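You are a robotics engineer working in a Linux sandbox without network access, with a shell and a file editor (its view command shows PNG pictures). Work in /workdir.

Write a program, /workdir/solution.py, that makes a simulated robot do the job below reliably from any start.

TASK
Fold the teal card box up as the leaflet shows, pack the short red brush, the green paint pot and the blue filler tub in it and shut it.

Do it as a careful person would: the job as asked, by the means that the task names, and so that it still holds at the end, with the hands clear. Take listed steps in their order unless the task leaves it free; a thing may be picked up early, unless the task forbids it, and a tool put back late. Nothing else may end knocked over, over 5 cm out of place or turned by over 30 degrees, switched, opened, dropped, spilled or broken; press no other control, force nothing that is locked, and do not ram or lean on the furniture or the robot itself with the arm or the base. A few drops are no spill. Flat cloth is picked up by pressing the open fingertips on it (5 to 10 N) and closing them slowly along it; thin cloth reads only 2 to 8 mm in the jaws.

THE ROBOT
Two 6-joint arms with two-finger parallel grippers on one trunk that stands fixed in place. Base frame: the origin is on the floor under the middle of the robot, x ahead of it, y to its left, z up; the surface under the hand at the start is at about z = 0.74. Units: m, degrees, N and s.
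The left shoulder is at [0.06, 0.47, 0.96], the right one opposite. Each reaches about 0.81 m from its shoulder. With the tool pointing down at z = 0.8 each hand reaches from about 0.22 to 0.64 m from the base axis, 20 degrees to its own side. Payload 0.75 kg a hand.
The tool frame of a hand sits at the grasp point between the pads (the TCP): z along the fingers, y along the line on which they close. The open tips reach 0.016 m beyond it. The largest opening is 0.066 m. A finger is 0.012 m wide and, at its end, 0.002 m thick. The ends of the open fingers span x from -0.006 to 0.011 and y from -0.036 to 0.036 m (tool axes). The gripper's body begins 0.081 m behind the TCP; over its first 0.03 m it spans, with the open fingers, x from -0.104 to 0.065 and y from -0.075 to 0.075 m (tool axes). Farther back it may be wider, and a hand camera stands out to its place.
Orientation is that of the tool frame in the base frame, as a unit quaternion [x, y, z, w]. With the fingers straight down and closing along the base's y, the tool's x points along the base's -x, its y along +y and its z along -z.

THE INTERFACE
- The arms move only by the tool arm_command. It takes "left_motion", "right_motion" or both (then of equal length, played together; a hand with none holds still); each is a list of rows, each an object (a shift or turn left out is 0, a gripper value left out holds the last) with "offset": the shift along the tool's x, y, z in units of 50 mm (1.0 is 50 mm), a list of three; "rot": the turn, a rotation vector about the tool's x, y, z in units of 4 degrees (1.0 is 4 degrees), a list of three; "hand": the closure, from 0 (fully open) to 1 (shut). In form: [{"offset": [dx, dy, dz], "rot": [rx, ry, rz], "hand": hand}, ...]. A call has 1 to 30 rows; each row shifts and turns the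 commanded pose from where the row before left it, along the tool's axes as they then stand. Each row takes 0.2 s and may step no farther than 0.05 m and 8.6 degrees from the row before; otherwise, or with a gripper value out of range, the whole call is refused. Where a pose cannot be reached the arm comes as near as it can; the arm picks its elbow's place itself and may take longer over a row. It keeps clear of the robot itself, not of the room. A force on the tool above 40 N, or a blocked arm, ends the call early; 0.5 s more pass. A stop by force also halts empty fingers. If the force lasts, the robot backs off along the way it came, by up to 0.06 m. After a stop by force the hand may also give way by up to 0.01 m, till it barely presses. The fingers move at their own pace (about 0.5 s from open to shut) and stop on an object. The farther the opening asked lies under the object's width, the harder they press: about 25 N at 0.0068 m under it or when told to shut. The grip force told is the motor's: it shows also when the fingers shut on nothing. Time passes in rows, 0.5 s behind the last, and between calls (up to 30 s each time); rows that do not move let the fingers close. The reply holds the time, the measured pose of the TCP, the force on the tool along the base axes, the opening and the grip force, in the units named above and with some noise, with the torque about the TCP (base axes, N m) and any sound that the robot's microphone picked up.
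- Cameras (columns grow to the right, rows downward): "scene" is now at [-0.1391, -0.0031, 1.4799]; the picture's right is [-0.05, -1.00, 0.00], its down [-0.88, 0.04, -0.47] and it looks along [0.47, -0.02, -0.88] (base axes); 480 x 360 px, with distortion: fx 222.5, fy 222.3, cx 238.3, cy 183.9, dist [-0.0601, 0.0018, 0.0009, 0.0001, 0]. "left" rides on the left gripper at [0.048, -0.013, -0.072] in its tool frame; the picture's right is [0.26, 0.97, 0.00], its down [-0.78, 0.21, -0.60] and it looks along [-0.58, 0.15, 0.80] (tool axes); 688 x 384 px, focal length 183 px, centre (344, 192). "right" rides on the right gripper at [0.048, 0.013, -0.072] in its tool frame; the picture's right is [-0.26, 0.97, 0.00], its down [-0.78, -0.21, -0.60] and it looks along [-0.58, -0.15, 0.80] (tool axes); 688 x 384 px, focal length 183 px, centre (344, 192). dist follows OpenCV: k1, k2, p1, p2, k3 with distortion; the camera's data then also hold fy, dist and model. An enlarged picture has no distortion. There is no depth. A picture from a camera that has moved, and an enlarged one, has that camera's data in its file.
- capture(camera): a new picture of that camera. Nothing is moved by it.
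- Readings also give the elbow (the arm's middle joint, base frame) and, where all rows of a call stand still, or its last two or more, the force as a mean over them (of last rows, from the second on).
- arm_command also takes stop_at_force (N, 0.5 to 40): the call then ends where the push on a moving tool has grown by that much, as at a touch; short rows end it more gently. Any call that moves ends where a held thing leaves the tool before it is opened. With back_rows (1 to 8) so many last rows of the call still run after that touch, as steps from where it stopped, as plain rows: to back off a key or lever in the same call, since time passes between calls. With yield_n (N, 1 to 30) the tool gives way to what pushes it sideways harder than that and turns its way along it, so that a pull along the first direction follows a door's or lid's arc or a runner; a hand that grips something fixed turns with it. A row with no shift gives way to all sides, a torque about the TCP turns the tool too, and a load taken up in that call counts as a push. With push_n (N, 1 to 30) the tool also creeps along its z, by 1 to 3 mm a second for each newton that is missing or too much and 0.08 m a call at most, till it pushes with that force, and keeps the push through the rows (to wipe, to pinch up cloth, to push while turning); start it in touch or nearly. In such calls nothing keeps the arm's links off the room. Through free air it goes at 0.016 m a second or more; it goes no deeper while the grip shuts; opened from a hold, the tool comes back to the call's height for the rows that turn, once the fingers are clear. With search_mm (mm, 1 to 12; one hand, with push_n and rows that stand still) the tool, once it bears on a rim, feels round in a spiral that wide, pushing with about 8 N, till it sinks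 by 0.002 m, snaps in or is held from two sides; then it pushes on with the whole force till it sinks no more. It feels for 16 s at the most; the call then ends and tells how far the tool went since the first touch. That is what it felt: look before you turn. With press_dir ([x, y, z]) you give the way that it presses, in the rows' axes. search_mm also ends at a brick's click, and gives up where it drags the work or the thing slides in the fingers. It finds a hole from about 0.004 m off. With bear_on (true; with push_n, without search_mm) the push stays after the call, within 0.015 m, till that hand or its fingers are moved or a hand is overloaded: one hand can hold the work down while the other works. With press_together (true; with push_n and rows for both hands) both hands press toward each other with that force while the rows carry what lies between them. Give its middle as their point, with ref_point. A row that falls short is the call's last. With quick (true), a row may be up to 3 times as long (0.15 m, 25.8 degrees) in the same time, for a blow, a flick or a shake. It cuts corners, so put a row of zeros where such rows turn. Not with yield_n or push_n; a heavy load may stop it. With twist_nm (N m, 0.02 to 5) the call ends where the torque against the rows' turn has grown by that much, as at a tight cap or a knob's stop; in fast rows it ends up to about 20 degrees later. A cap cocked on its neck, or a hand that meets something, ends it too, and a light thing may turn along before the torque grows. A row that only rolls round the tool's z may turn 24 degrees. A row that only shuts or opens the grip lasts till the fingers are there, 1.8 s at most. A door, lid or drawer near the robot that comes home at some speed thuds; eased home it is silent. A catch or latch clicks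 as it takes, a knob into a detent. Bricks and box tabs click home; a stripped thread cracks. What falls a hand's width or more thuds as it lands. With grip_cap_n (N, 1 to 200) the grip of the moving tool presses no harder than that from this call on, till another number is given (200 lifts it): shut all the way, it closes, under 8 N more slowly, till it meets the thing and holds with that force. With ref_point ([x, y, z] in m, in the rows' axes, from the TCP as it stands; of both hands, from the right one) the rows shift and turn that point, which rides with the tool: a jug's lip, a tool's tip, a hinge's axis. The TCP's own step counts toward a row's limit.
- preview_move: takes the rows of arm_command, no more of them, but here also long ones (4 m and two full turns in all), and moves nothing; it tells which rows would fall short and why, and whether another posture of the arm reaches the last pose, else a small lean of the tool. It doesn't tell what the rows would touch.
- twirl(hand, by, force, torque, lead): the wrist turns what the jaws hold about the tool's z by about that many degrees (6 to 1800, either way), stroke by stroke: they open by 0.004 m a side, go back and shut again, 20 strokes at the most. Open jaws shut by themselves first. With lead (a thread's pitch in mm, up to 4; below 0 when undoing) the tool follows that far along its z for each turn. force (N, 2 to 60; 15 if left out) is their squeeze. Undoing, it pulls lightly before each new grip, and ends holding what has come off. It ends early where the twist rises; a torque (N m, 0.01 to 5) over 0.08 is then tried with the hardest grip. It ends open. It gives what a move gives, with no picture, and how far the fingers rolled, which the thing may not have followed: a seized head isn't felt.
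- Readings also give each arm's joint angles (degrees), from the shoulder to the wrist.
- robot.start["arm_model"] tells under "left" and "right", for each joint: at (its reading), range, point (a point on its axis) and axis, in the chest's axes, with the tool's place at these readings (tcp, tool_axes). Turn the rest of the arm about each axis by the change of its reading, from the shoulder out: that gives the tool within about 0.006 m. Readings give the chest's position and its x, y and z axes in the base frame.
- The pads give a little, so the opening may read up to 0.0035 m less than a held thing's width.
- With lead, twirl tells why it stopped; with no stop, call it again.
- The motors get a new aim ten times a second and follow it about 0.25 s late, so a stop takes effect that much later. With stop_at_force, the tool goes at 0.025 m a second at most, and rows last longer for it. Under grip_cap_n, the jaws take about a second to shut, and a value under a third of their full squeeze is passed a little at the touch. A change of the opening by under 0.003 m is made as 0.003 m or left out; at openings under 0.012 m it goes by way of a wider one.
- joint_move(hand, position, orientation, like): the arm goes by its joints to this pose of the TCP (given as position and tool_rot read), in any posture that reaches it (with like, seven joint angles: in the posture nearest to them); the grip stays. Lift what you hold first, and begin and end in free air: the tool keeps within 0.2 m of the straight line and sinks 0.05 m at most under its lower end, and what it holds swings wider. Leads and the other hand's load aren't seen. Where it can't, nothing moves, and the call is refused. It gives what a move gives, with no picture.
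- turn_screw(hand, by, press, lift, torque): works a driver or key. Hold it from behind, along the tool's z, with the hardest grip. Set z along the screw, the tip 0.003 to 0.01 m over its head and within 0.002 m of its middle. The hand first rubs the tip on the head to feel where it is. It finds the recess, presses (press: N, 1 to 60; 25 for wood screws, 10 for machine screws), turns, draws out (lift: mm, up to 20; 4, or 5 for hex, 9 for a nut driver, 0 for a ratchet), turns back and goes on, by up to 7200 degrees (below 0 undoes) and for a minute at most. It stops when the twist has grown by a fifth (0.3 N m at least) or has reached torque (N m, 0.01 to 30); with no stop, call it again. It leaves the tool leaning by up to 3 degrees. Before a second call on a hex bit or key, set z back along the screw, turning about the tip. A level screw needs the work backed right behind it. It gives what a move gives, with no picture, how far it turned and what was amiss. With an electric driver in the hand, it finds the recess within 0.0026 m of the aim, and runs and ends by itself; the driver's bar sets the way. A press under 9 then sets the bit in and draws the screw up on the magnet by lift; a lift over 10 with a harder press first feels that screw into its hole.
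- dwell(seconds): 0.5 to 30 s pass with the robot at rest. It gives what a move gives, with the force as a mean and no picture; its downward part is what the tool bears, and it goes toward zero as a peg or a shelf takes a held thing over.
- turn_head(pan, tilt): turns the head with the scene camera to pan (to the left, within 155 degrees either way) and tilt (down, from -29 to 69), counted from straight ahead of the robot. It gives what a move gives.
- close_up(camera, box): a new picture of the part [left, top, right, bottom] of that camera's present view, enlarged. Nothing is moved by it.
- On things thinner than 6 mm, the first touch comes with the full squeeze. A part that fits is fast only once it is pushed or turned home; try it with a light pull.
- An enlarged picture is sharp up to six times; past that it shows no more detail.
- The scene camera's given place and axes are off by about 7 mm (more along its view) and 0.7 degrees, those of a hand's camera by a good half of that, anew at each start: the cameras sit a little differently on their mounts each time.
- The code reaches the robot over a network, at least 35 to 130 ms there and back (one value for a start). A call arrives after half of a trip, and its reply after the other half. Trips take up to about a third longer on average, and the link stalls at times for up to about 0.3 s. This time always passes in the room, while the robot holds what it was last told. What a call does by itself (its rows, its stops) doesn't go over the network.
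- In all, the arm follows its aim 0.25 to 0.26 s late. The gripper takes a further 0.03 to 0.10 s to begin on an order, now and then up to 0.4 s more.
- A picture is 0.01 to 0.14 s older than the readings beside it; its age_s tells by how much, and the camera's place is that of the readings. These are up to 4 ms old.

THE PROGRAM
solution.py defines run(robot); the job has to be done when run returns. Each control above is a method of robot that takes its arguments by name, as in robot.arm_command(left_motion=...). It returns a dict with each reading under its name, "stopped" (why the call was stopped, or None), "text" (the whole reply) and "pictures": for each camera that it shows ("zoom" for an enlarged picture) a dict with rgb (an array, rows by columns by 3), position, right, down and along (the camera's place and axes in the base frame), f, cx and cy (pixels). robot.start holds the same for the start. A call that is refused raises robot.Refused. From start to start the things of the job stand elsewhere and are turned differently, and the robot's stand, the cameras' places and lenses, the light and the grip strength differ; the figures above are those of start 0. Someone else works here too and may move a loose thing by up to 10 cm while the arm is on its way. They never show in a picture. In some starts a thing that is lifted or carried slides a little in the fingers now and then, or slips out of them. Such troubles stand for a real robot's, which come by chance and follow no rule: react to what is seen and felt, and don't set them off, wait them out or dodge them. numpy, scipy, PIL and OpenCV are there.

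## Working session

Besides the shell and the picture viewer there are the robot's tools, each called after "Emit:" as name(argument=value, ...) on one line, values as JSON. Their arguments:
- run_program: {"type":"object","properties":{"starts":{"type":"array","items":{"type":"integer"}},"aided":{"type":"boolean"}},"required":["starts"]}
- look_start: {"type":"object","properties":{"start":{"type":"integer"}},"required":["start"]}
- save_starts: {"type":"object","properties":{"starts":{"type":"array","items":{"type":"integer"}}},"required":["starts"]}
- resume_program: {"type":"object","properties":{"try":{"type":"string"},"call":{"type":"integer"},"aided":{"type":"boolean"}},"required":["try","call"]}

Start 0 reads:
time_s: 0.0
left_position: [0.4001, 0.2815, 0.9687]
left_tool_rot: [0.001, 1.0, 0.005, -0.01]
left_contact_force: [-0.9, -0.6, 0.4]
left_moment: [0.04, 0.03, 0.01]
left_finger_gap: 0.0661
left_grip_force: 0.1
left_joint angles: [29.0, 8.7, 0.0, 96.7, 0.0, 75.9, 28.8]
left_elbow: [0.1509, 0.4202, 1.2479]
right_position: [0.2838, -0.0509, 1.0709]
right_tool_rot: [-0.004, 1.0, -0.01, -0.005]
right_contact_force: [0.4, 1.0, 0.3]
right_moment: [0.01, 0.03, 0.01]
right_finger_gap: 0.0661
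right_grip_force: 0.0
right_joint angles: [61.9, 26.7, 0.0, 50.0, 0.1, 104.6, 61.5]
right_elbow: [0.1481, -0.3039, 1.2009]
chest position: [-0.0002, 0.0001, 0.96]
chest axes: [[1.0, 0.0, 0.0], [0.0, 1.0, 0.0], [0.0, 0.0, 1.0]]
head pan, tilt: [-2.6, 62.2]
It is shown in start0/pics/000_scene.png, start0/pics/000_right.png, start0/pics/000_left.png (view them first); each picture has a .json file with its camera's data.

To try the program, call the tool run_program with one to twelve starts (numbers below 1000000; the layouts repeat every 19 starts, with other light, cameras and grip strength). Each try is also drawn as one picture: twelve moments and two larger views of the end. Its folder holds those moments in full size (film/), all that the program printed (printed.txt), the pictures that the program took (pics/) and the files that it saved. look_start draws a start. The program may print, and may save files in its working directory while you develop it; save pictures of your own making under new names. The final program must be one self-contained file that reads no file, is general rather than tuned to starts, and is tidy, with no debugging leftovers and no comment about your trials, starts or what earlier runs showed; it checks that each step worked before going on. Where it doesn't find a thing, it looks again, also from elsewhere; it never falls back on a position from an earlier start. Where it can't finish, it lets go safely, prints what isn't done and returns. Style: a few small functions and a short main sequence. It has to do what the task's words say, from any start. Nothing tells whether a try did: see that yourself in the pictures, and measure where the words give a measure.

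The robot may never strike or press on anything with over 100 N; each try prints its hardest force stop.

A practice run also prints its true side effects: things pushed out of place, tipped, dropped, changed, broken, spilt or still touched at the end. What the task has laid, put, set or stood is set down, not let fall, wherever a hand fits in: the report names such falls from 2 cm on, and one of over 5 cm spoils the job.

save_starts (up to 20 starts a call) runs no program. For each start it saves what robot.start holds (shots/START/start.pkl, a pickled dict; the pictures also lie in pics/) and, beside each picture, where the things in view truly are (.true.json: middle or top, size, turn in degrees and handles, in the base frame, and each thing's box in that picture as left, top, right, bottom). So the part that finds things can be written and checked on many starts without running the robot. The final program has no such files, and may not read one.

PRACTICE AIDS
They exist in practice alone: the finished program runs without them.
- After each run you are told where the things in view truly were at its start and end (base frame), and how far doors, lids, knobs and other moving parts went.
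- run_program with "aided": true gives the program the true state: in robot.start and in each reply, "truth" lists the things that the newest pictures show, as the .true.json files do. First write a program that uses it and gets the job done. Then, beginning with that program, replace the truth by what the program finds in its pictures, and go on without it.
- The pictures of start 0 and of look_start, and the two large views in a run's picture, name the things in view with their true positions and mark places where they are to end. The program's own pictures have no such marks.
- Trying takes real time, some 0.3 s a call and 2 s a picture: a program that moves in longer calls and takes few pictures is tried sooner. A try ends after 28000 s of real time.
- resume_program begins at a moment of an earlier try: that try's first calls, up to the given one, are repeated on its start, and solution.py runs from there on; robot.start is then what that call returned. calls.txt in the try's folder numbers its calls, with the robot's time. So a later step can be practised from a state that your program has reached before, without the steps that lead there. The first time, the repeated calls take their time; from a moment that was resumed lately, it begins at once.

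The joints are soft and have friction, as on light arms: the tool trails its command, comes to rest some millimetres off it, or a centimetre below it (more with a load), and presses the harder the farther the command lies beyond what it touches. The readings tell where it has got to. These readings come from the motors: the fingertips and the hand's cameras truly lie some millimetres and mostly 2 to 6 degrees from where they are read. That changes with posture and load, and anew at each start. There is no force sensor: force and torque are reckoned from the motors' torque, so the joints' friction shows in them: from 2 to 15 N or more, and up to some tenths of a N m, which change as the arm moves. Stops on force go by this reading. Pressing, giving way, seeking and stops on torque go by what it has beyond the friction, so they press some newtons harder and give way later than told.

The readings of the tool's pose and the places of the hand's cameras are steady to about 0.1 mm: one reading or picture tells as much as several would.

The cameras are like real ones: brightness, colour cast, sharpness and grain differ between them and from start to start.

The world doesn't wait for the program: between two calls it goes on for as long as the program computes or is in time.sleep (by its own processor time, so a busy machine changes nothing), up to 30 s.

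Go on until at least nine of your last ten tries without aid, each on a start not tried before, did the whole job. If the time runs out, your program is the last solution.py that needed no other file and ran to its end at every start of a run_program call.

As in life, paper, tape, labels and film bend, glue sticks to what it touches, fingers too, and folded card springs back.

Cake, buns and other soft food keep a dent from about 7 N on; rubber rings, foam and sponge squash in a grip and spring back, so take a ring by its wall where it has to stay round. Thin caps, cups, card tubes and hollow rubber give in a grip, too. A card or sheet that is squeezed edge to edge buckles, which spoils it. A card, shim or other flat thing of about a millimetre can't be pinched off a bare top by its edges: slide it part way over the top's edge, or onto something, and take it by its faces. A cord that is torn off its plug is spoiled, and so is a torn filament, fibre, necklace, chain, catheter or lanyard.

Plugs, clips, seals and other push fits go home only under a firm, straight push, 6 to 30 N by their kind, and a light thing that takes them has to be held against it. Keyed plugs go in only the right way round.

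```bash
cd /workdir; ls -laR . | head -60; cat start0/pics/*.json
```

```text
.:
total 16
drwxr-xr-x  4 agent agent 4096 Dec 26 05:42 .
drwxr-xr-x 22 root  root  4096 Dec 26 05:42 ..
drwxr-xr-x  2 agent agent 4096 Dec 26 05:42 pics
drwxr-xr-x  3 agent agent 4096 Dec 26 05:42 start0

./pics:
total 8
drwxr-xr-x 2 agent agent 4096 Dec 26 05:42 .
drwxr-xr-x 4 agent agent 4096 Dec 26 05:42 ..

./start0:
total 12
drwxr-xr-x 3 agent agent 4096 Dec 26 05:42 .
drwxr-xr-x 4 agent agent 4096 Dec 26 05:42 ..
drwxr-xr-x 2 agent agent 4096 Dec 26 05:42 pics

./start0/pics:
total 992
drwxr-xr-x 2 agent agent   4096 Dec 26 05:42 .
drwxr-xr-x 3 agent agent   4096 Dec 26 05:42 ..
-rw-r--r-- 1 agent agent    197 Jan  1  1970 000_left.json
-rw-r--r-- 1 agent agent 371831 Jan  1  1970 000_left.png
-rw-r--r-- 1 agent agent    198 Jan  1  1970 000_right.json
-rw-r--r-- 1 agent agent 338060 Jan  1  1970 000_right.png
-rw-r--r-- 1 agent agent    278 Jan  1  1970 000_scene.json
-rw-r--r-- 1 agent agent 282163 Jan  1  1970 000_scene.png
{"position": [0.3521, 0.2681, 1.0413], "right": [-0.2543, 0.967, 0.0141], "down": [0.7867, 0.1983, 0.5847], "along": [0.5626, 0.1598, -0.8111], "f": 182.7, "cx": 344.0, "cy": 192.0, "age_s": 0.027}{"position": [0.2357, -0.036, 1.1432], "right": [0.2496, 0.9681, -0.0216], "down": [0.783, -0.1886, 0.5928], "along": [0.5698, -0.1649, -0.8051], "f": 182.7, "cx": 344.0, "cy": 192.0, "age_s": 0.05}{"position": [-0.1391, -0.0031, 1.4799], "right": [-0.0455, -0.999, 0.0], "down": [-0.8833, 0.0402, -0.4671], "along": [0.4666, -0.0212, -0.8842], "f": 222.5, "cx": 238.3, "cy": 183.9, "fy": 222.3, "dist": [-0.0601, 0.0018, 0.0009, 0.0001, 0], "model": "radial", "age_s": 0.044}
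```

View /workdir/start0/pics/000_scene.png

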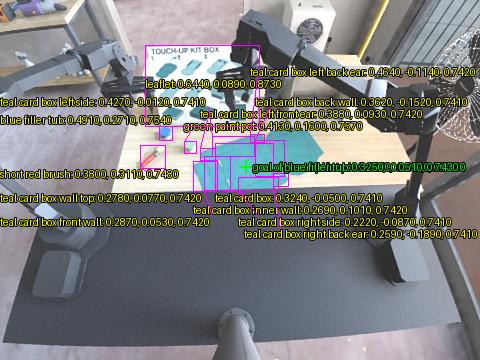

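View /workdir/start0/pics/000_right.png

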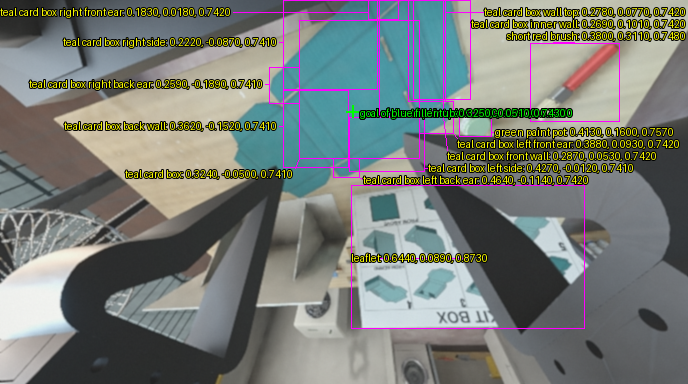

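View /workdir/start0/pics/000_left.png

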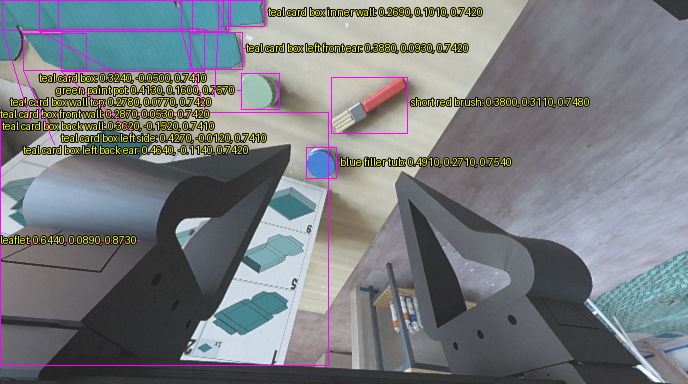

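Emit:
save_starts(starts=[0,1,2,3,4,5,6,7,8,9,10,11,12,13,14,15,16,17,18])

```text
shots/0: start.pkl, pics/000_scene.true.json, pics/000_right.true.json, pics/000_left.true.json
shots/1: start.pkl, pics/000_scene.true.json, pics/000_right.true.json, pics/000_left.true.json
shots/2: start.pkl, pics/000_scene.true.json, pics/000_right.true.json, pics/000_left.true.json
shots/3: start.pkl, pics/000_scene.true.json, pics/000_right.true.json, pics/000_left.true.json
shots/4: start.pkl, pics/000_scene.true.json, pics/000_right.true.json, pics/000_left.true.json
shots/5: start.pkl, pics/000_scene.true.json, pics/000_right.true.json, pics/000_left.true.json
shots/6: start.pkl, pics/000_scene.true.json, pics/000_right.true.json, pics/000_left.true.json
shots/7: start.pkl, pics/000_scene.true.json, pics/000_right.true.json, pics/000_left.true.json
shots/8: start.pkl, pics/000_scene.true.json, pics/000_right.true.json, pics/000_left.true.json
shots/9: start.pkl, pics/000_scene.true.json, pics/000_right.true.json, pics/000_left.true.json
shots/10: start.pkl, pics/000_scene.true.json, pics/000_right.true.json, pics/000_left.true.json
shots/11: start.pkl, pics/000_scene.true.json, pics/000_right.true.json, pics/000_left.true.json
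shots/12: start.pkl, pics/000_scene.true.json, pics/000_right.true.json, pics/000_left.true.json
shots/13: start.pkl, pics/000_scene.true.json, pics/000_right.true.json, pics/000_left.true.json
shots/14: start.pkl, pics/000_scene.true.json, pics/000_right.true.json, pics/000_left.true.json
shots/15: start.pkl, pics/000_scene.true.json, pics/000_right.true.json, pics/000_left.true.json
shots/16: start.pkl, pics/000_scene.true.json, pics/000_right.true.json, pics/000_left.true.json
shots/17: start.pkl, pics/000_scene.true.json, pics/000_right.true.json, pics/000_left.true.json
shots/18: start.pkl, pics/000_scene.true.json, pics/000_right.true.json, pics/000_left.true.json
```

```bash
cd /workdir; nproc; free -g; python3 -c "import sys,numpy,scipy,cv2,PIL;print(sys.version,numpy.__version__,scipy.__version__,cv2.__version__)"; pip list 2>/dev/null
```

```text
2
               total        used        free      shared  buff/cache   available
Mem:               3           0           3           0           0           3
Swap:              0           0           0
3.13.15 (main, Aug  5 2026, 12:25:43) [GCC 15.3.0] 2.3.5 1.16.1 4.12.0
```

```bash
cd /workdir; ls -R shots/0; cat shots/0/pics/000_scene.true.json; echo; python3 -c "
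import pickle
d=pickle.load(open('shots/0/start.pkl','rb'))
for k,v in d.items():
    if k!='pictures': print(k, v)
    else:
        for c,p in v.items():
            print(c,{a:(b.shape if a=='rgb' else b) for a,b in p.items()})
"
```

```text
shots/0:
pics
start.pkl

shots/0/pics:
000_left.json
000_left.png
000_left.true.json
000_right.json
000_right.png
000_right.true.json
000_scene.json
000_scene.png
000_scene.true.json
{"time_s": 0.0, "things": [{"name": "teal card box", "centre": [0.324, -0.05, 0.741], "size": [0.173, 0.173, 0.003], "yaw": -160.0, "tilt": 0, "foot_top_z": [0.74, 0.743], "box": [215, 143, 273, 190]}, {"name": "short red brush", "centre": [0.38, 0.311, 0.748], "size": [0.119, 0.024, 0.017], "yaw": -38.0, "tilt": 0, "foot_top_z": [0.74, 0.757], "box": [140, 145, 165, 168]}, {"name": "teal card box inside", "top": [0.325, -0.051, 0.743], "size": [0.146, 0.136], "yaw": -160.0}, {"name": "green paint pot", "centre": [0.413, 0.16, 0.757], "size": [0.042, 0.042, 0.034], "yaw": 0.0, "tilt": 0, "foot_top_z": [0.74, 0.774], "box": [184, 141, 196, 153]}, {"name": "blue filler tub", "centre": [0.491, 0.271, 0.754], "size": [0.05, 0.05, 0.028], "yaw": 42.0, "tilt": 0, "foot_top_z": [0.74, 0.768], "box": [159, 126, 172, 140]}, {"name": "teal card box left front ear", "centre": [0.388, 0.093, 0.742], "handles": [[0.372, 0.11, 0.742]], "moves": "turns", "axis": [0.94, 0.34, 0.0], "pivot": [0.399, 0.066, 0.742], "now": -0.0, "shut_open": [90.0, 0.0], "box": [200, 148, 215, 160]}, {"name": "teal card box inner wall", "centre": [0.269, 0.101, 0.742], "handles": [[0.264, 0.114, 0.742]], "moves": "turns", "axis": [0.94, 0.34, 0.0], "pivot": [0.277, 0.08, 0.742], "now": -0.0, "shut_open": [90.0, 0.0], "box": [193, 161, 215, 191]}, {"name": "teal card box wall top", "centre":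 [0.278, 0.077, 0.742], "moves": "turns", "axis": [0.94, 0.34, 0.0], "pivot": [0.279, 0.074, 0.742], "now": -0.0, "shut_open": [90.0, 0.0], "box": [204, 160, 217, 190]}, {"name": "teal card box right side", "centre": [0.222, -0.087, 0.741], "moves": "turns", "axis": [-0.34, 0.94, 0.0], "pivot": [0.243, -0.079, 0.741], "now": 0.0, "shut_open": [90.0, 0.0], "box": [238, 177, 278, 190]}, {"name": "leaflet", "centre": [0.644, 0.089, 0.873], "size": [0.42, 0.193, 0.265], "yaw": -90.0, "tilt": 0, "foot_top_z": [0.74, 1.005], "box": [145, 45, 259, 126]}, {"name": "teal card box front wall", "centre": [0.287, 0.053, 0.742], "moves": "turns", "axis": [0.94, 0.34, 0.0], "pivot": [0.294, 0.032, 0.741], "now": 0.0, "shut_open": [90.0, 0.0], "box": [204, 156, 230, 190]}, {"name": "teal card box back wall", "centre": [0.362, -0.152, 0.741], "moves": "turns", "axis": [-0.94, -0.34, 0.0], "pivot": [0.354, -0.131, 0.741], "now": 0.0, "shut_open": [90.0, 0.0], "box": [255, 140, 284, 176]}, {"name": "teal card box right front ear", "centre": [0.183, 0.018, 0.742], "handles": [[0.18, 0.04, 0.742]], "moves": "turns", "axis": [0.94, 0.34, 0.0], "pivot": [0.193, -0.009, 0.741], "now": 0.0, "shut_open": [90.0, 0.0]}, {"name": "teal card box right back ear", "centre": [0.259, -0.189, 0.741], "handles": [[0.27, -0.206, 0.741]], "moves": "turns", "axis": [-0.94, -0.34, 0.0], "pivot": [0.25, -0.166, 0.741], "now": 0.0, "shut_open": [90.0, 0.0], "box": [273, 173, 288, 186]}, {"name": "teal card box left side", "centre": [0.427, -0.012, 0.741], "moves": "turns", "axis": [0.34, -0.94, 0.0], "pivot": [0.405, -0.02, 0.741], "now": 0.0, "shut_open": [90.0, 0.0], "box": [212, 136, 254, 156]}, {"name": "teal card box left back ear", "centre": [0.464, -0.114, 0.742], "handles": [[0.462, -0.135, 0.742]], "moves":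 "turns", "axis": [-0.94, -0.34, 0.0], "pivot": [0.456, -0.09, 0.741], "now": 0.0, "shut_open": [90.0, 0.0], "box": [250, 134, 264, 142]}]}
stopped None
text time_s: 0.0
left_position: [0.4001, 0.2815, 0.9687]
left_tool_rot: [0.001, 1.0, 0.005, -0.01]
left_contact_force: [-0.9, -0.6, 0.4]
left_moment: [0.04, 0.03, 0.01]
left_finger_gap: 0.0661
left_grip_force: 0.1
left_joint angles: [29.0, 8.7, 0.0, 96.7, 0.0, 75.9, 28.8]
left_elbow: [0.1509, 0.4202, 1.2479]
right_position: [0.2838, -0.0509, 1.0709]
right_tool_rot: [-0.004, 1.0, -0.01, -0.005]
right_contact_force: [0.4, 1.0, 0.3]
right_moment: [0.01, 0.03, 0.01]
right_finger_gap: 0.0661
right_grip_force: 0.0
right_joint angles: [61.9, 26.7, 0.0, 50.0, 0.1, 104.6, 61.5]
right_elbow: [0.1481, -0.3039, 1.2009]
chest position: [-0.0002, 0.0001, 0.96]
chest axes: [[1.0, 0.0, 0.0], [0.0, 1.0, 0.0], [0.0, 0.0, 1.0]]
head pan, tilt: [-2.6, 62.2]
time_s 0.0
left_position [0.4001, 0.2815, 0.9687]
left_tool_rot [0.001, 1.0, 0.005, -0.01]
left_contact_force [-0.9, -0.6, 0.4]
left_moment [0.04, 0.03, 0.01]
left_finger_gap 0.0661
left_grip_force 0.1
left_joint angles [29.0, 8.7, 0.0, 96.7, 0.0, 75.9, 28.8]
left_elbow [0.1509, 0.4202, 1.2479]
right_position [0.2838, -0.0509, 1.0709]
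right_tool_rot [-0.004, 1.0, -0.01, -0.005]
right_contact_force [0.4, 1.0, 0.3]
right_moment [0.01, 0.03, 0.01]
right_finger_gap 0.0661
right_grip_force 0.0
right_joint angles [61.9, 26.7, 0.0, 50.0, 0.1, 104.6, 61.5]
right_elbow [0.1481, -0.3039, 1.2009]
chest position [-0.0002, 0.0001, 0.96]
chest axes [[1.0, 0.0, 0.0], [0.0, 1.0, 0.0], [0.0, 0.0, 1.0]]
head pan, tilt [-2.6, 62.2]
scene {'position': array([-0.1391, -0.0031,  1.4799]), 'right': array([-0.0455, -0.999 ,  0.    ]), 'down': array([-0.8833,  0.0402, -0.4671]), 'along': array([ 0.4666, -0.0212, -0.8842]), 'f': 222.5, 'cx': 238.3, 'cy': 183.9, 'fy': 222.3, 'dist': array([-0.0601,  0.0018,  0.0009,  0.0001,  0.    ]), 'model': 'radial', 'age_s': 0.044, 'rgb': (360, 480, 3)}
right {'position': array([ 0.2357, -0.036 ,  1.1432]), 'right': array([ 0.2496,  0.9681, -0.0216]), 'down': array([ 0.783 , -0.1886,  0.5928]), 'along': array([ 0.5698, -0.1649, -0.8051]), 'f': 182.7, 'cx': 344.0, 'cy': 192.0, 'age_s': 0.05, 'rgb': (384, 688, 3)}
left {'position': array([0.3521, 0.2681, 1.0413]), 'right': array([-0.2543,  0.967 ,  0.0141]), 'down': array([0.7867, 0.1983, 0.5847]), 'along': array([ 0.5626,  0.1598, -0.8111]), 'f': 182.7, 'cx': 344.0, 'cy': 192.0, 'age_s': 0.027, 'rgb': (384, 688, 3)}
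arm_model {'left': {'at': [28.96, 8.66, 0.0, 96.7, 0.04, 75.91, 28.84], 'range': [[-175.0, 175.0], [-104.0, 70.0], [0.0, 0.0], [2.0, 178.0], [-175.0, 175.0], [-105.0, 126.0], [-175.0, 175.0]], 'point': [[0.06, 0.47, -0.048], [0.06, 0.47, 0.0], [0.06, 0.47, 0.0], [0.151, 0.4196, 0.2876], [0.3197, 0.3262, 0.2347], [0.4041, 0.2795, 0.2082], [0.402, 0.2806, 0.1034]], 'axis': [[0.0, 0.0, -1.0], [0.4842, 0.8749, 0.0], [0.0, 0.0, 0.0], [0.4842, 0.8749, 0.0], [-0.8437, 0.4669, 0.2648], [0.4841, 0.875, -0.0007], [0.0198, -0.0101, 0.9998]], 'slides': [False, False, False, False, False, False, False], 'tcp': [0.4002, 0.2816, 0.0085], 'tool_axes': [[-0.9998, 0.001, 0.019], [0.0012, 0.9999, 0.0101], [-0.019, 0.0101, -0.9998]]}, 'right': {'at': [61.9, 26.67, 0.0, 50.04, 0.06, 104.6, 61.49], 'range': [[-175.0, 175.0], [-104.0, 70.0], [0.0, 0.0], [2.0, 178.0], [-175.0, 175.0], [-105.0, 126.0], [-175.0, 175.0]], 'point': [[0.06, -0.47, -0.0481], [0.06, -0.47, 0.0], [0.06, -0.47, 0.0], [0.1485, -0.3043, 0.2414], [0.2402, -0.1326, 0.2874], [0.286, -0.0467, 0.3103], [0.2848, -0.0488, 0.2056]], 'axis': [[0.0, 0.0, 1.0], [-0.8821, 0.471, 0.0], [0.0, 0.0, 0.0], [-0.8821, 0.471, 0.0], [0.4584, 0.8585, 0.2299], [-0.8822, 0.4708, 0.001], [-0.0116, -0.0196, -0.9997]], 'slides': [False, False, False, False, False, False, False], 'tcp': [0.2838, -0.0507, 0.1107], 'tool_axes': [[-0.9999, -0.0065, 0.0109], [-0.0067, 0.9998, -0.0195], [-0.0108, -0.0196, -0.9998]]}}
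```

```bash
cd /workdir; python3 -c "
import cv2,numpy as np
ims=[cv2.imread(f'shots/{i}/pics/000_scene.png') for i in range(19)]
ims=[im[20:260,60:420] for im in ims]+[np.zeros((240,360,3),np.uint8)]
for i,im in enumerate(ims): cv2.putText(im,str(i),(5,20),0,0.7,(0,255,255),2)
cv2.imwrite('pics/all.png',np.vstack([np.hstack(ims[r*4:r*4+4]) for r in range(5)]))
"
```

```text
(no output)
```

View /workdir/pics/all.png

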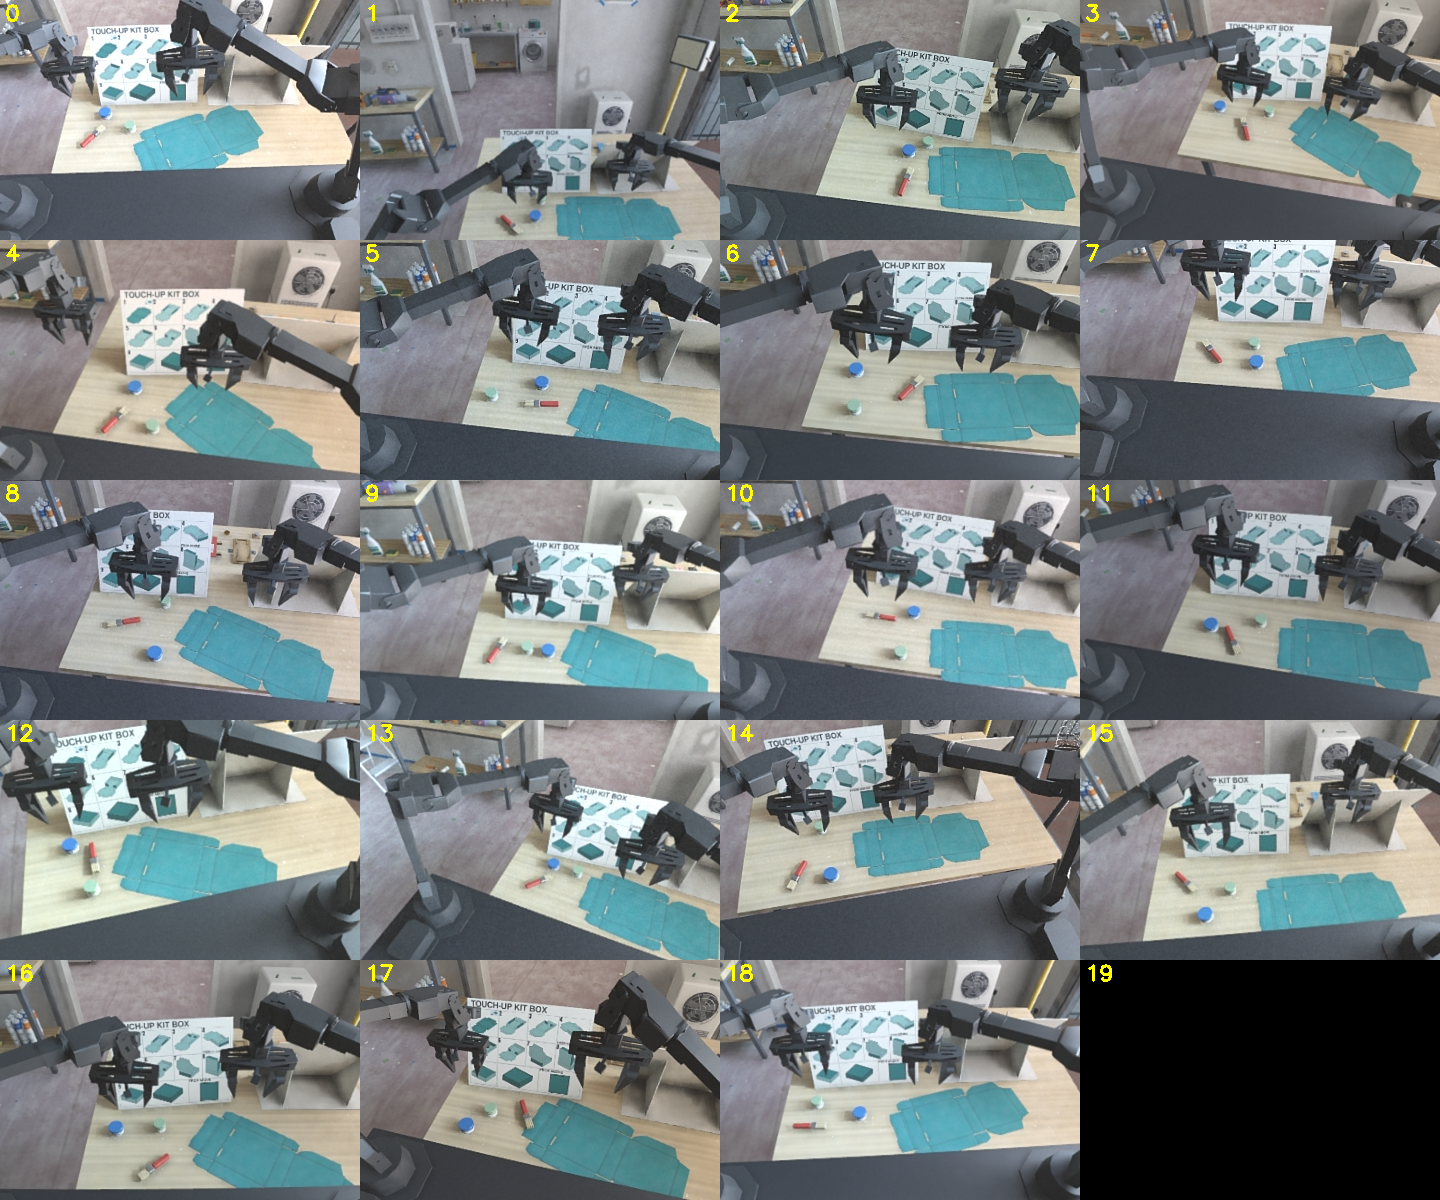

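```bash
cd /workdir; cat > truth.py <<'E'
import json,glob,numpy as np,pickle
def truth(i):
    d={}
    for c in ['scene','left','right']:
        for t in json.load(open(f'shots/{i}/pics/000_{c}.true.json'))['things']:
            d.setdefault(t['name'],t)
    return d
if __name__=='__main__':
  names=set()
  for i in range(19):
    d=truth(i); names|=set(d)
    s=pickle.load(open(f'shots/{i}/start.pkl','rb'))
    b=d['teal card box']
    print(i,b['centre'],b['size'],b['yaw'],d['teal card box inside']['size'],'|',*[(n.split()[-1],d[n]['centre'][:2],d[n]['yaw']) for n in ['short red brush','green paint pot','blue filler tub','leaflet'] if n in d], s['head pan, tilt'], s['chest position'])
  print(names)
  for i in range(19):
    d=truth(i)
    print([d[n]['size'] for n in ['short red brush','green paint pot','blue filler tub','leaflet'] if n in d])
E
python3 truth.py
```

```text
0 [0.324, -0.05, 0.741] [0.173, 0.173, 0.003] -160.0 [0.146, 0.136] | ('brush', [0.38, 0.311], -38.0) ('pot', [0.413, 0.16], 0.0) ('tub', [0.491, 0.271], 42.0) ('leaflet', [0.644, 0.089], -90.0) [-2.6, 62.2] [-0.0002, 0.0001, 0.96]
1 [0.436, -0.287, 0.741] [0.173, 0.173, 0.003] 176.0 [0.146, 0.136] | ('brush', [0.428, 0.09], -137.0) ('pot', [0.549, -0.044], 83.0) ('tub', [0.458, -0.015], -176.0) [-2.9, 39.3] [0.0, 0.0002, 0.9599]
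2 [0.371, -0.213, 0.741] [0.173, 0.173, 0.003] -176.0 [0.146, 0.136] | ('brush', [0.313, 0.047], -13.0) ('pot', [0.49, -0.018], 178.0) ('tub', [0.442, 0.051], -75.0) ('leaflet', [0.651, 0.003], -98.0) [7.6, 55.2] [-0.0001, -0.0001, 0.96]
3 [0.482, -0.206, 0.741] [0.173, 0.173, 0.003] 152.0 [0.146, 0.136] | ('brush', [0.455, 0.165], 23.0) ('pot', [0.558, 0.084], 127.0) ('tub', [0.55, 0.297], -21.0) [9.6, 59.0] [-0.0, -0.0, 0.9599]
4 [0.339, -0.049, 0.741] [0.173, 0.173, 0.003] 148.0 [0.146, 0.136] | ('brush', [0.298, 0.301], -28.0) ('pot', [0.284, 0.169], 60.0) ('tub', [0.436, 0.267], -103.0) [8.5, 54.6] [-0.0003, 0.0002, 0.96]
5 [0.285, -0.249, 0.741] [0.173, 0.173, 0.003] 161.0 [0.146, 0.136] | ('brush', [0.331, 0.039], 95.0) ('pot', [0.342, 0.218], 57.0) ('tub', [0.415, 0.049], 125.0) ('leaflet', [0.606, -0.036], -91.0) [6.5, 58.0] [-0.0001, -0.0001, 0.9601]
6 [0.381, -0.209, 0.741] [0.173, 0.173, 0.003] -172.0 [0.146, 0.136] | ('brush', [0.418, 0.025], -34.0) ('pot', [0.315, 0.193], 33.0) ('tub', [0.469, 0.218], -37.0) [6.6, 56.1] [-0.0001, -0.0003, 0.96]
7 [0.323, -0.21, 0.741] [0.173, 0.173, 0.003] -164.0 [0.146, 0.136] | ('brush', [0.359, 0.228], 42.0) ('pot', [0.399, 0.072], 161.0) ('tub', [0.319, 0.057], -85.0) [4.6, 67.5] [0.0, -0.0001, 0.9602]
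8 [0.401, -0.11, 0.741] [0.173, 0.173, 0.003] 158.0 [0.146, 0.136] | ('brush', [0.446, 0.276], 110.0) ('pot', [0.55, 0.143], -6.0) ('tub', [0.322, 0.141], 46.0) [7.4, 55.1] [0.0, 0.0, 0.9601]
9 [0.323, -0.25, 0.741] [0.173, 0.173, 0.003] 159.0 [0.146, 0.136] | ('brush', [0.339, 0.183], -23.0) ('pot', [0.348, 0.07], -71.0) ('tub', [0.343, -0.007], -70.0) ('leaflet', [0.592, -0.037], -91.0) [3.9, 55.9] [-0.0, -0.0, 0.9599]
10 [0.355, -0.221, 0.741] [0.173, 0.173, 0.003] -177.0 [0.146, 0.136] | ('brush', [0.45, 0.161], 87.0) ('pot', [0.294, 0.062], 168.0) ('tub', [0.485, 0.038], -136.0) [8.3, 57.0] [-0.0, 0.0001, 0.96]
11 [0.326, -0.176, 0.741] [0.173, 0.173, 0.003] -176.0 [0.146, 0.136] | ('brush', [0.307, 0.168], -147.0) ('pot', [0.398, 0.083], 74.0) ('tub', [0.35, 0.255], -4.0) ('leaflet', [0.621, 0.101], -85.0) [10.6, 58.3] [-0.0, -0.0001, 0.9601]
12 [0.364, -0.127, 0.741] [0.173, 0.173, 0.003] 154.0 [0.146, 0.136] | ('brush', [0.439, 0.121], -178.0) ('pot', [0.318, 0.134], 29.0) ('tub', [0.498, 0.192], -92.0) [-13.5, 59.4] [-0.0002, -0.0, 0.9601]
13 [0.373, -0.129, 0.741] [0.173, 0.173, 0.003] 176.0 [0.146, 0.136] | ('brush', [0.351, 0.24], -40.0) ('pot', [0.451, 0.106], -49.0) ('tub', [0.454, 0.214], 169.0) ('leaflet', [0.628, 0.066], -84.0) [22.4, 54.7] [-0.0, 0.0, 0.96]
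14 [0.42, -0.146, 0.741] [0.173, 0.173, 0.003] 179.0 [0.146, 0.136] | ('brush', [0.347, 0.243], 152.0) ('pot', [0.54, 0.153], 14.0) ('tub', [0.32, 0.125], -90.0) [-10.9, 61.8] [0.0001, 0.0, 0.9601]
15 [0.304, -0.222, 0.741] [0.173, 0.173, 0.003] -180.0 [0.146, 0.136] | ('brush', [0.445, 0.223], -140.0) ('pot', [0.389, 0.054], -138.0) ('tub', [0.291, 0.141], -22.0) ('leaflet', [0.626, -0.48], 90.0) [-5.1, 53.8] [0.0, -0.0, 0.96]
16 [0.342, -0.238, 0.741] [0.173, 0.173, 0.003] 147.0 [0.146, 0.136] | ('brush', [0.292, 0.065], 132.0) ('pot', [0.444, 0.054], 99.0) ('tub', [0.436, 0.201], -65.0) ('leaflet', [0.644, 0.006], -85.0) [-0.1, 51.4] [-0.0002, 0.0001, 0.9599]
17 [0.345, -0.006, 0.741] [0.173, 0.173, 0.003] 164.0 [0.146, 0.136] | ('brush', [0.398, 0.197], -150.0) ('pot', [0.378, 0.315], 104.0) ('tub', [0.299, 0.372], -104.0) ('leaflet', [0.592, 0.241], -86.0) [14.1, 55.4] [0.0001, 0.0001, 0.9601]
18 [0.347, -0.2, 0.741] [0.173, 0.173, 0.003] -166.0 [0.146, 0.136] | ('brush', [0.348, 0.285], -93.0) ('pot', [0.447, 0.266], 2.0) ('tub', [0.388, 0.102], 6.0) ('leaflet', [0.633, 0.082], -88.0) [-2.3, 56.6] [0.0001, -0.0, 0.9601]
{'teal card box left side', 'teal card box right lid wing', 'teal card box left back ear', 'teal card box inside', 'teal card box left front ear', 'teal card box back wall', 'teal card box right back ear', 'teal card box right side', 'short red brush', 'teal card box lid', 'teal card box wall top', 'blue filler tub', 'teal card box left lid wing', 'teal card box', 'teal card box front wall', 'green paint pot', 'teal card box inner wall', 'leaflet', 'teal card box right front ear'}
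[[0.119, 0.024, 0.017], [0.042, 0.042, 0.034], [0.05, 0.05, 0.028], [0.42, 0.193, 0.265]]
[[0.119, 0.024, 0.017], [0.042, 0.042, 0.034], [0.05, 0.05, 0.028]]
[[0.119, 0.024, 0.017], [0.042, 0.042, 0.034], [0.05, 0.05, 0.028], [0.42, 0.193, 0.265]]
[[0.119, 0.024, 0.017], [0.042, 0.042, 0.034], [0.05, 0.05, 0.028]]
[[0.119, 0.024, 0.017], [0.042, 0.042, 0.034], [0.05, 0.05, 0.028]]
[[0.119, 0.024, 0.017], [0.042, 0.042, 0.034], [0.05, 0.05, 0.028], [0.42, 0.193, 0.265]]
[[0.119, 0.024, 0.017], [0.042, 0.042, 0.034], [0.05, 0.05, 0.028]]
[[0.119, 0.024, 0.017], [0.042, 0.042, 0.034], [0.05, 0.05, 0.028]]
[[0.119, 0.024, 0.017], [0.042, 0.042, 0.034], [0.05, 0.05, 0.028]]
[[0.119, 0.024, 0.017], [0.042, 0.042, 0.034], [0.05, 0.05, 0.028], [0.42, 0.193, 0.265]]
[[0.119, 0.024, 0.017], [0.042, 0.042, 0.034], [0.05, 0.05, 0.028]]
[[0.119, 0.024, 0.017], [0.042, 0.042, 0.034], [0.05, 0.05, 0.028], [0.42, 0.193, 0.265]]
[[0.119, 0.024, 0.017], [0.042, 0.042, 0.034], [0.05, 0.05, 0.028]]
[[0.119, 0.024, 0.017], [0.042, 0.042, 0.034], [0.05, 0.05, 0.028], [0.42, 0.193, 0.265]]
[[0.119, 0.024, 0.017], [0.042, 0.042, 0.034], [0.05, 0.05, 0.028]]
[[0.119, 0.024, 0.017], [0.042, 0.042, 0.034], [0.05, 0.05, 0.028], [0.42, 0.193, 0.265]]
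[[0.119, 0.024, 0.017], [0.042, 0.042, 0.034], [0.05, 0.05, 0.028], [0.42, 0.193, 0.265]]
[[0.119, 0.024, 0.017], [0.042, 0.042, 0.034], [0.05, 0.05, 0.028], [0.42, 0.193, 0.265]]
[[0.119, 0.024, 0.017], [0.042, 0.042, 0.034], [0.05, 0.05, 0.028], [0.42, 0.193, 0.265]]
```

```bash
cd /workdir; cat > solution.py <<'E'
import numpy as np
def run(robot):
    s=robot.start
    r=robot.joint_move(hand='left',position=[0.3,0.45,1.05],orientation=[0,1,0,0])
    print(r['text'])
    r=robot.joint_move(hand='right',position=[0.3,-0.45,1.05],orientation=[0,1,0,0])
    print(r['text'])
    r=robot.turn_head(pan=0,tilt=50)
    print(r['text'], r['pictures'].keys())
    r=robot.capture(camera='scene')
    p=r['pictures']['scene']
    def proj(X):
        d=np.array(X)-p['position']
        return p['cx']+p['f']*d@p['right']/(d@p['along']),p['cy']+p['f']*d@p['down']/(d@p['along'])
    u,v=proj([0.644,0.089,0.873])
    r=robot.close_up(camera='scene',box=[int(u-70),int(v-52),int(u+70),int(v+53)])
    print(r['text'],{k:{a:b for a,b in v.items() if a!='rgb'} for k,v in r['pictures'].items()})
    for dx in (-30,30):
      for dy in (-20,25):
        r=robot.close_up(camera='scene',box=[int(u+dx-36),int(v+dy-27),int(u+dx+36),int(v+dy+27)])
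    u,v=proj([0.324,-0.1,0.74])
    r=robot.close_up(camera='scene',box=[int(u-80),int(v-60),int(u+80),int(v+60)])
E
```

```text
(no output)
```

Emit:
run_program(starts=[0], aided=true)

```text
start 0: the program ran to its end; ended at 5 s after 10 calls; force stops 0; side effects: none; picture: runs/002_start0/film.png
truly, at the start (base frame, m): teal card box middle [0.324, -0.05, 0.741], turned -160.0 degrees; short red brush middle [0.38, 0.311, 0.748], turned -38.0 degrees; teal card box inside top [0.325, -0.051, 0.743], turned -160.0 degrees; green paint pot middle [0.413, 0.16, 0.757], turned 0.0 degrees; blue filler tub middle [0.491, 0.271, 0.754], turned 42.0 degrees; teal card box left front ear middle [0.388, 0.093, 0.742], turned to -0.0 degrees (shut 90.0, open 0.0); teal card box inner wall middle [0.269, 0.101, 0.742], turned to -0.0 degrees (shut 90.0, open 0.0); teal card box wall top middle [0.278, 0.077, 0.742], turned to -0.0 degrees (shut 90.0, open 0.0); teal card box right side middle [0.222, -0.087, 0.741], turned to 0.0 degrees (shut 90.0, open 0.0); leaflet middle [0.644, 0.089, 0.873], turned -90.0 degrees; teal card box front wall middle [0.287, 0.053, 0.742], turned to 0.0 degrees (shut 90.0, open 0.0); teal card box back wall middle [0.362, -0.152, 0.741], turned to 0.0 degrees (shut 90.0, open 0.0); teal card box right front ear middle [0.183, 0.018, 0.742], turned to 0.0 degrees (shut 90.0, open 0.0); teal card box right back ear middle [0.259, -0.189, 0.741], turned to 0.0 degrees (shut 90.0, open 0.0); teal card box left side middle [0.427, -0.012, 0.741], turned to 0.0 degrees (shut 90.0, open 0.0); teal card box left back ear middle [0.464, -0.114, 0.742], turned to 0.0 degrees (shut 90.0, open 0.0)
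truly, at the end (base frame, m): teal card box middle [0.324, -0.05, 0.741], turned -160.0 degrees; short red brush middle [0.38, 0.311, 0.748], turned -38.0 degrees; teal card box inside top [0.325, -0.051, 0.743], turned -160.0 degrees; green paint pot middle [0.413, 0.16, 0.757], turned 0.0 degrees; blue filler tub middle [0.491, 0.271, 0.754], turned 42.0 degrees; teal card box right lid wing middle [0.305, -0.287, 0.742], turned to 0.0 degrees (shut 90.0, open 0.0); teal card box lid flap middle [0.432, -0.343, 0.742], turned to 0.0 degrees (shut 90.0, open 0.0); teal card box lid middle [0.398, -0.25, 0.742], turned to 0.0 degrees (shut 90.0, open 0.0); teal card box right back ear middle [0.259, -0.189, 0.741], turned to 0.0 degrees (shut 90.0, open 0.0); leaflet middle [0.626, -0.38, 0.873], turned 90.0 degrees; teal card box left lid wing middle [0.492, -0.219, 0.742], turned to 0.0 degrees (shut 90.0, open 0.0); teal card box back wall middle [0.362, -0.152, 0.741], turned to 0.0 degrees (shut 90.0, open 0.0)
truly, parts that move: teal card box left front ear turns from 90 (shut) to 0 (open) degrees: -0 at the start, -0 to -0 on the way, -0 at the end; teal card box inner wall turns from 90 (shut) to 0 (open) degrees: -0 at the start, -0 to -0 on the way, -0 at the end; teal card box wall top turns from 90 (shut) to 0 (open) degrees: -0 at the start, -0 to -0 on the way, -0 at the end; teal card box right side turns from 90 (shut) to 0 (open) degrees: 0 at the start, 0 to 0 on the way, 0 at the end; teal card box front wall turns from 90 (shut) to 0 (open) degrees: 0 at the start, 0 to 0 on the way, 0 at the end; teal card box back wall turns from 90 (shut) to 0 (open) degrees: 0 at the start, 0 to 0 on the way, 0 at the end; teal card box right front ear turns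 from 90 (shut) to 0 (open) degrees: 0 at the start, 0 to 0 on the way, 0 at the end; teal card box right back ear turns from 90 (shut) to 0 (open) degrees: 0 at the start, 0 to 0 on the way, 0 at the end
ool_rot: [0.0, 1.0, 0.001, -0.007]
left_contact_force: [5.4, -1.3, 3.1]
left_moment: [-0.02, -0.13, 0.12]
left_finger_gap: 0.0661
left_grip_force: 0.1
left_joint angles: [5.2, -21.4, 0.0, 114.2, 0.0, 88.1, 5.1]
left_elbow: [0.006, 0.4749, 1.261]
right_position: [0.2838, -0.0498, 1.0706]
right_tool_rot: [-0.004, 1.0, -0.008, -0.005]
right_contact_force: [2.2, 6.6, 3.1]
right_moment: [-0.07, -0.01, -0.03]
right_finger_gap: 0.0661
right_grip_force: 0.0
right_joint angles: [61.9, 26.7, 0.0, 50.1, 0.2, 104.4, 61.5]
right_elbow: [0.1481, -0.3039, 1.2009]
chest position: [-0.0002, 0.0001, 0.96]
chest axes: [[1.0, 0.0001, 0.0], [-0.0001, 1.0, 0.0], [0.0, 0.0, 1.0]]
head pan, tilt: [-2.6, 62.2]
time_s: 3.4
left_position: [0.3007, 0.4489, 1.0464]
left_tool_rot: [0.001, 1.0, 0.001, -0.008]
left_contact_force: [6.4, -2.1, 3.2]
left_moment: [0.01, -0.06, 0.1]
left_finger_gap: 0.0661
left_grip_force: 0.1
left_joint angles: [5.1, -21.5, 0.0, 114.4, 0.0, 88.1, 4.9]
left_elbow: [0.006, 0.4749, 1.261]
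right_position: [0.3008, -0.4483, 1.0464]
right_tool_rot: [0.0, 1.0, -0.002, -0.009]
right_contact_force: [5.9, 1.0, 2.5]
right_moment: [0.04, 0.11, -0.12]
right_finger_gap: 0.0661
right_grip_force: 0.1
right_joint angles: [5.3, -21.5, 0.0, 114.3, -0.1, 88.2, 5.2]
right_elbow: [0.0059, -0.475, 1.261]
chest position: [-0.0002, 0.0001, 0.96]
chest axes: [[1.0, -0.0001, 0.0], [0.0001, 1.0, 0.0], [0.0, 0.0, 1.0]]
head pan, tilt: [-2.6, 62.2]
time_s: 4.5
left_position: [0.3005, 0.449, 1.0463]
left_tool_rot: [0.001, 1.0, 0.001, -0.008]
left_contact_force: [5.6, -2.4, 3.4]
left_moment: [-0.04, -0.03, 0.13]
left_finger_gap: 0.0661
left_grip_force: 0.1
left_joint angles: [5.0, -21.5, 0.0, 114.4, 0.0, 88.1, 4.9]
left_elbow: [0.006, 0.4749, 1.261]
right_position: [0.3006, -0.4484, 1.0462]
right_tool_rot: [0.0, 1.0, -0.002, -0.009]
right_contact_force: [5.8, 2.1, 3.3]
right_moment: [-0.01, 0.09, -0.1]
right_finger_gap: 0.0661
right_grip_force: 0.1
right_joint angles: [5.2, -21.5, 0.0, 114.4, -0.1, 88.2, 5.2]
right_elbow: [0.0059, -0.475, 1.261]
chest position: [-0.0002, 0.0001, 0.96]
chest axes: [[1.0, 0.0, 0.0], [0.0, 1.0, 0.0], [0.0, 0.0, 1.0]]
head pan, tilt: [-0.1, 50.1] dict_keys([])
3.33 times; it has an f, cx and cy of its own {'zoom': {'position': array([-1.2490e-01, -2.0000e-04,  1.4957e+00]), 'right': array([-0.0021, -1.    ,  0.    ]), 'down': array([-0.7672,  0.0016, -0.6414]), 'along': array([ 0.6414, -0.0013, -0.7672]), 'f': 741.7, 'cx': 313.3, 'cy': 327.7, 'age_s': 0.053}}
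```

```bash
cd /workdir; ls runs/002_start0 runs/002_start0/*; cat runs/002_start0/calls.txt
```

```text
runs/002_start0/calls.txt
runs/002_start0/film.png
runs/002_start0/printed.txt
runs/002_start0/solution.py

runs/002_start0:
calls.txt
film
film.png
pics
printed.txt
solution.py

runs/002_start0/film:
00_0s.png
01_0s.png
02_0s.png
03_5s.png
04_5s.png
05_5s.png
06_5s.png
07_5s.png
08_5s.png
09_5s.png
10_5s.png
11_5s.png

runs/002_start0/pics:
000_left.json
000_left.png
000_right.json
000_right.png
000_scene.json
000_scene.png
004_scene.json
004_scene.png
005_zoom.json
005_zoom.png
006_zoom.json
006_zoom.png
007_zoom.json
007_zoom.png
008_zoom.json
008_zoom.png
009_zoom.json
009_zoom.png
010_zoom.json
010_zoom.png
1 1.3 s joint_move
2 3.4 s joint_move
3 4.5 s turn_head
4 4.6 s capture
5 4.7 s close_up
6 4.7 s close_up
7 4.8 s close_up
8 4.8 s close_up
9 4.9 s close_up
10 4.9 s close_up
```

View /workdir/runs/002_start0/film.png

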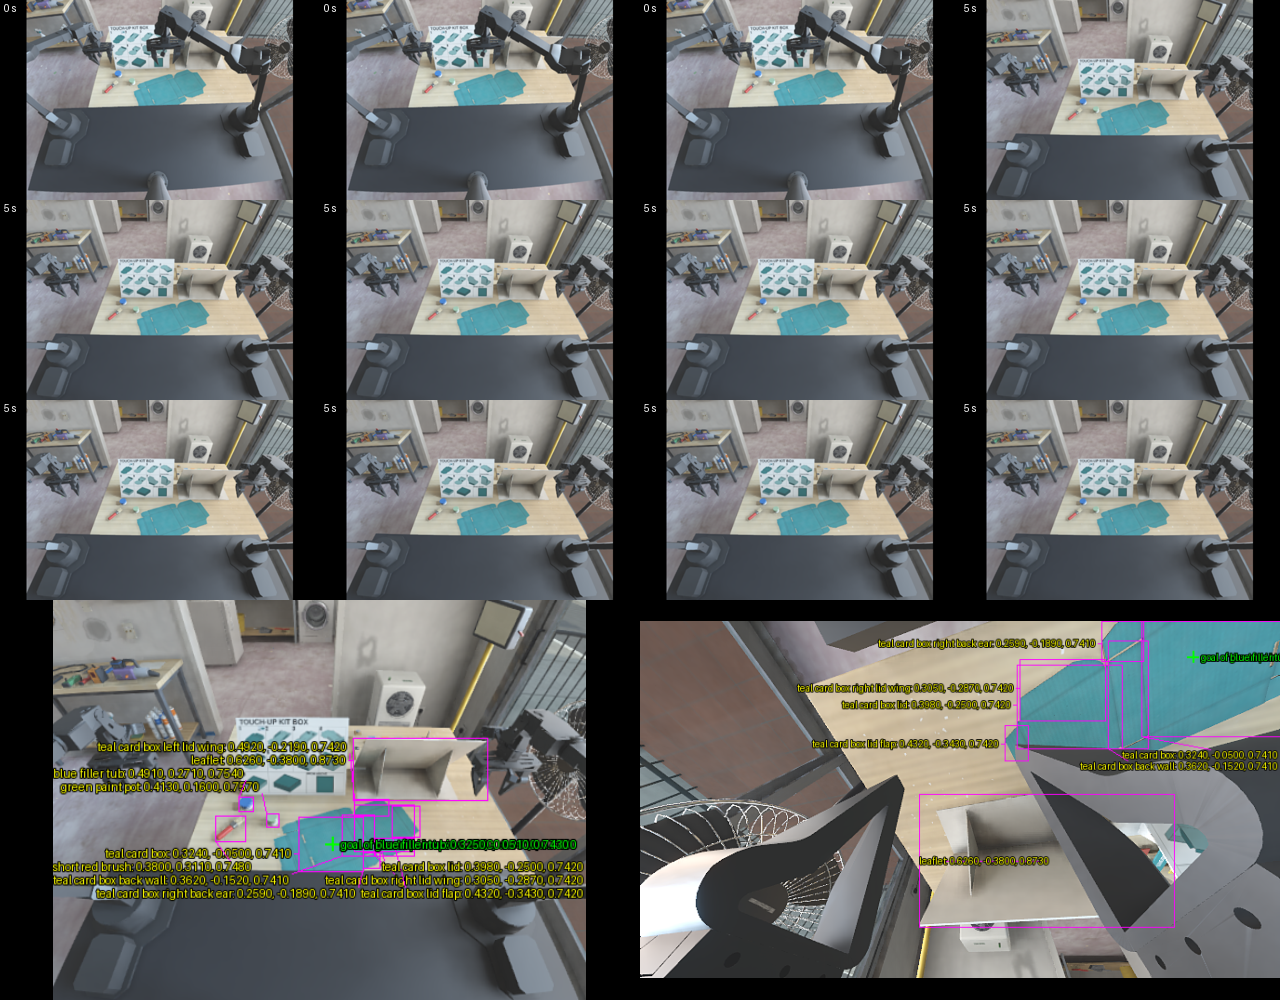

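```bash
cd /workdir; python3 -c "
import cv2,numpy as np
r=lambda n:cv2.imread(f'runs/002_start0/pics/{n:03d}_zoom.png')
print([r(n).shape for n in range(5,11)])
cv2.imwrite('pics/leaf.png',cv2.resize(np.vstack([np.hstack([r(6),r(8)]),np.hstack([r(7),r(9)])]),None,fx=1.6,fy=1.6,interpolation=cv2.INTER_CUBIC))
cv2.imwrite('pics/leaf2.png',cv2.resize(np.hstack([r(5),r(10)]),None,fx=1.8,fy=1.8,interpolation=cv2.INTER_CUBIC))
"
```

```text
[(358, 480, 3), (358, 480, 3), (358, 480, 3), (358, 480, 3), (358, 480, 3), (358, 480, 3)]
```

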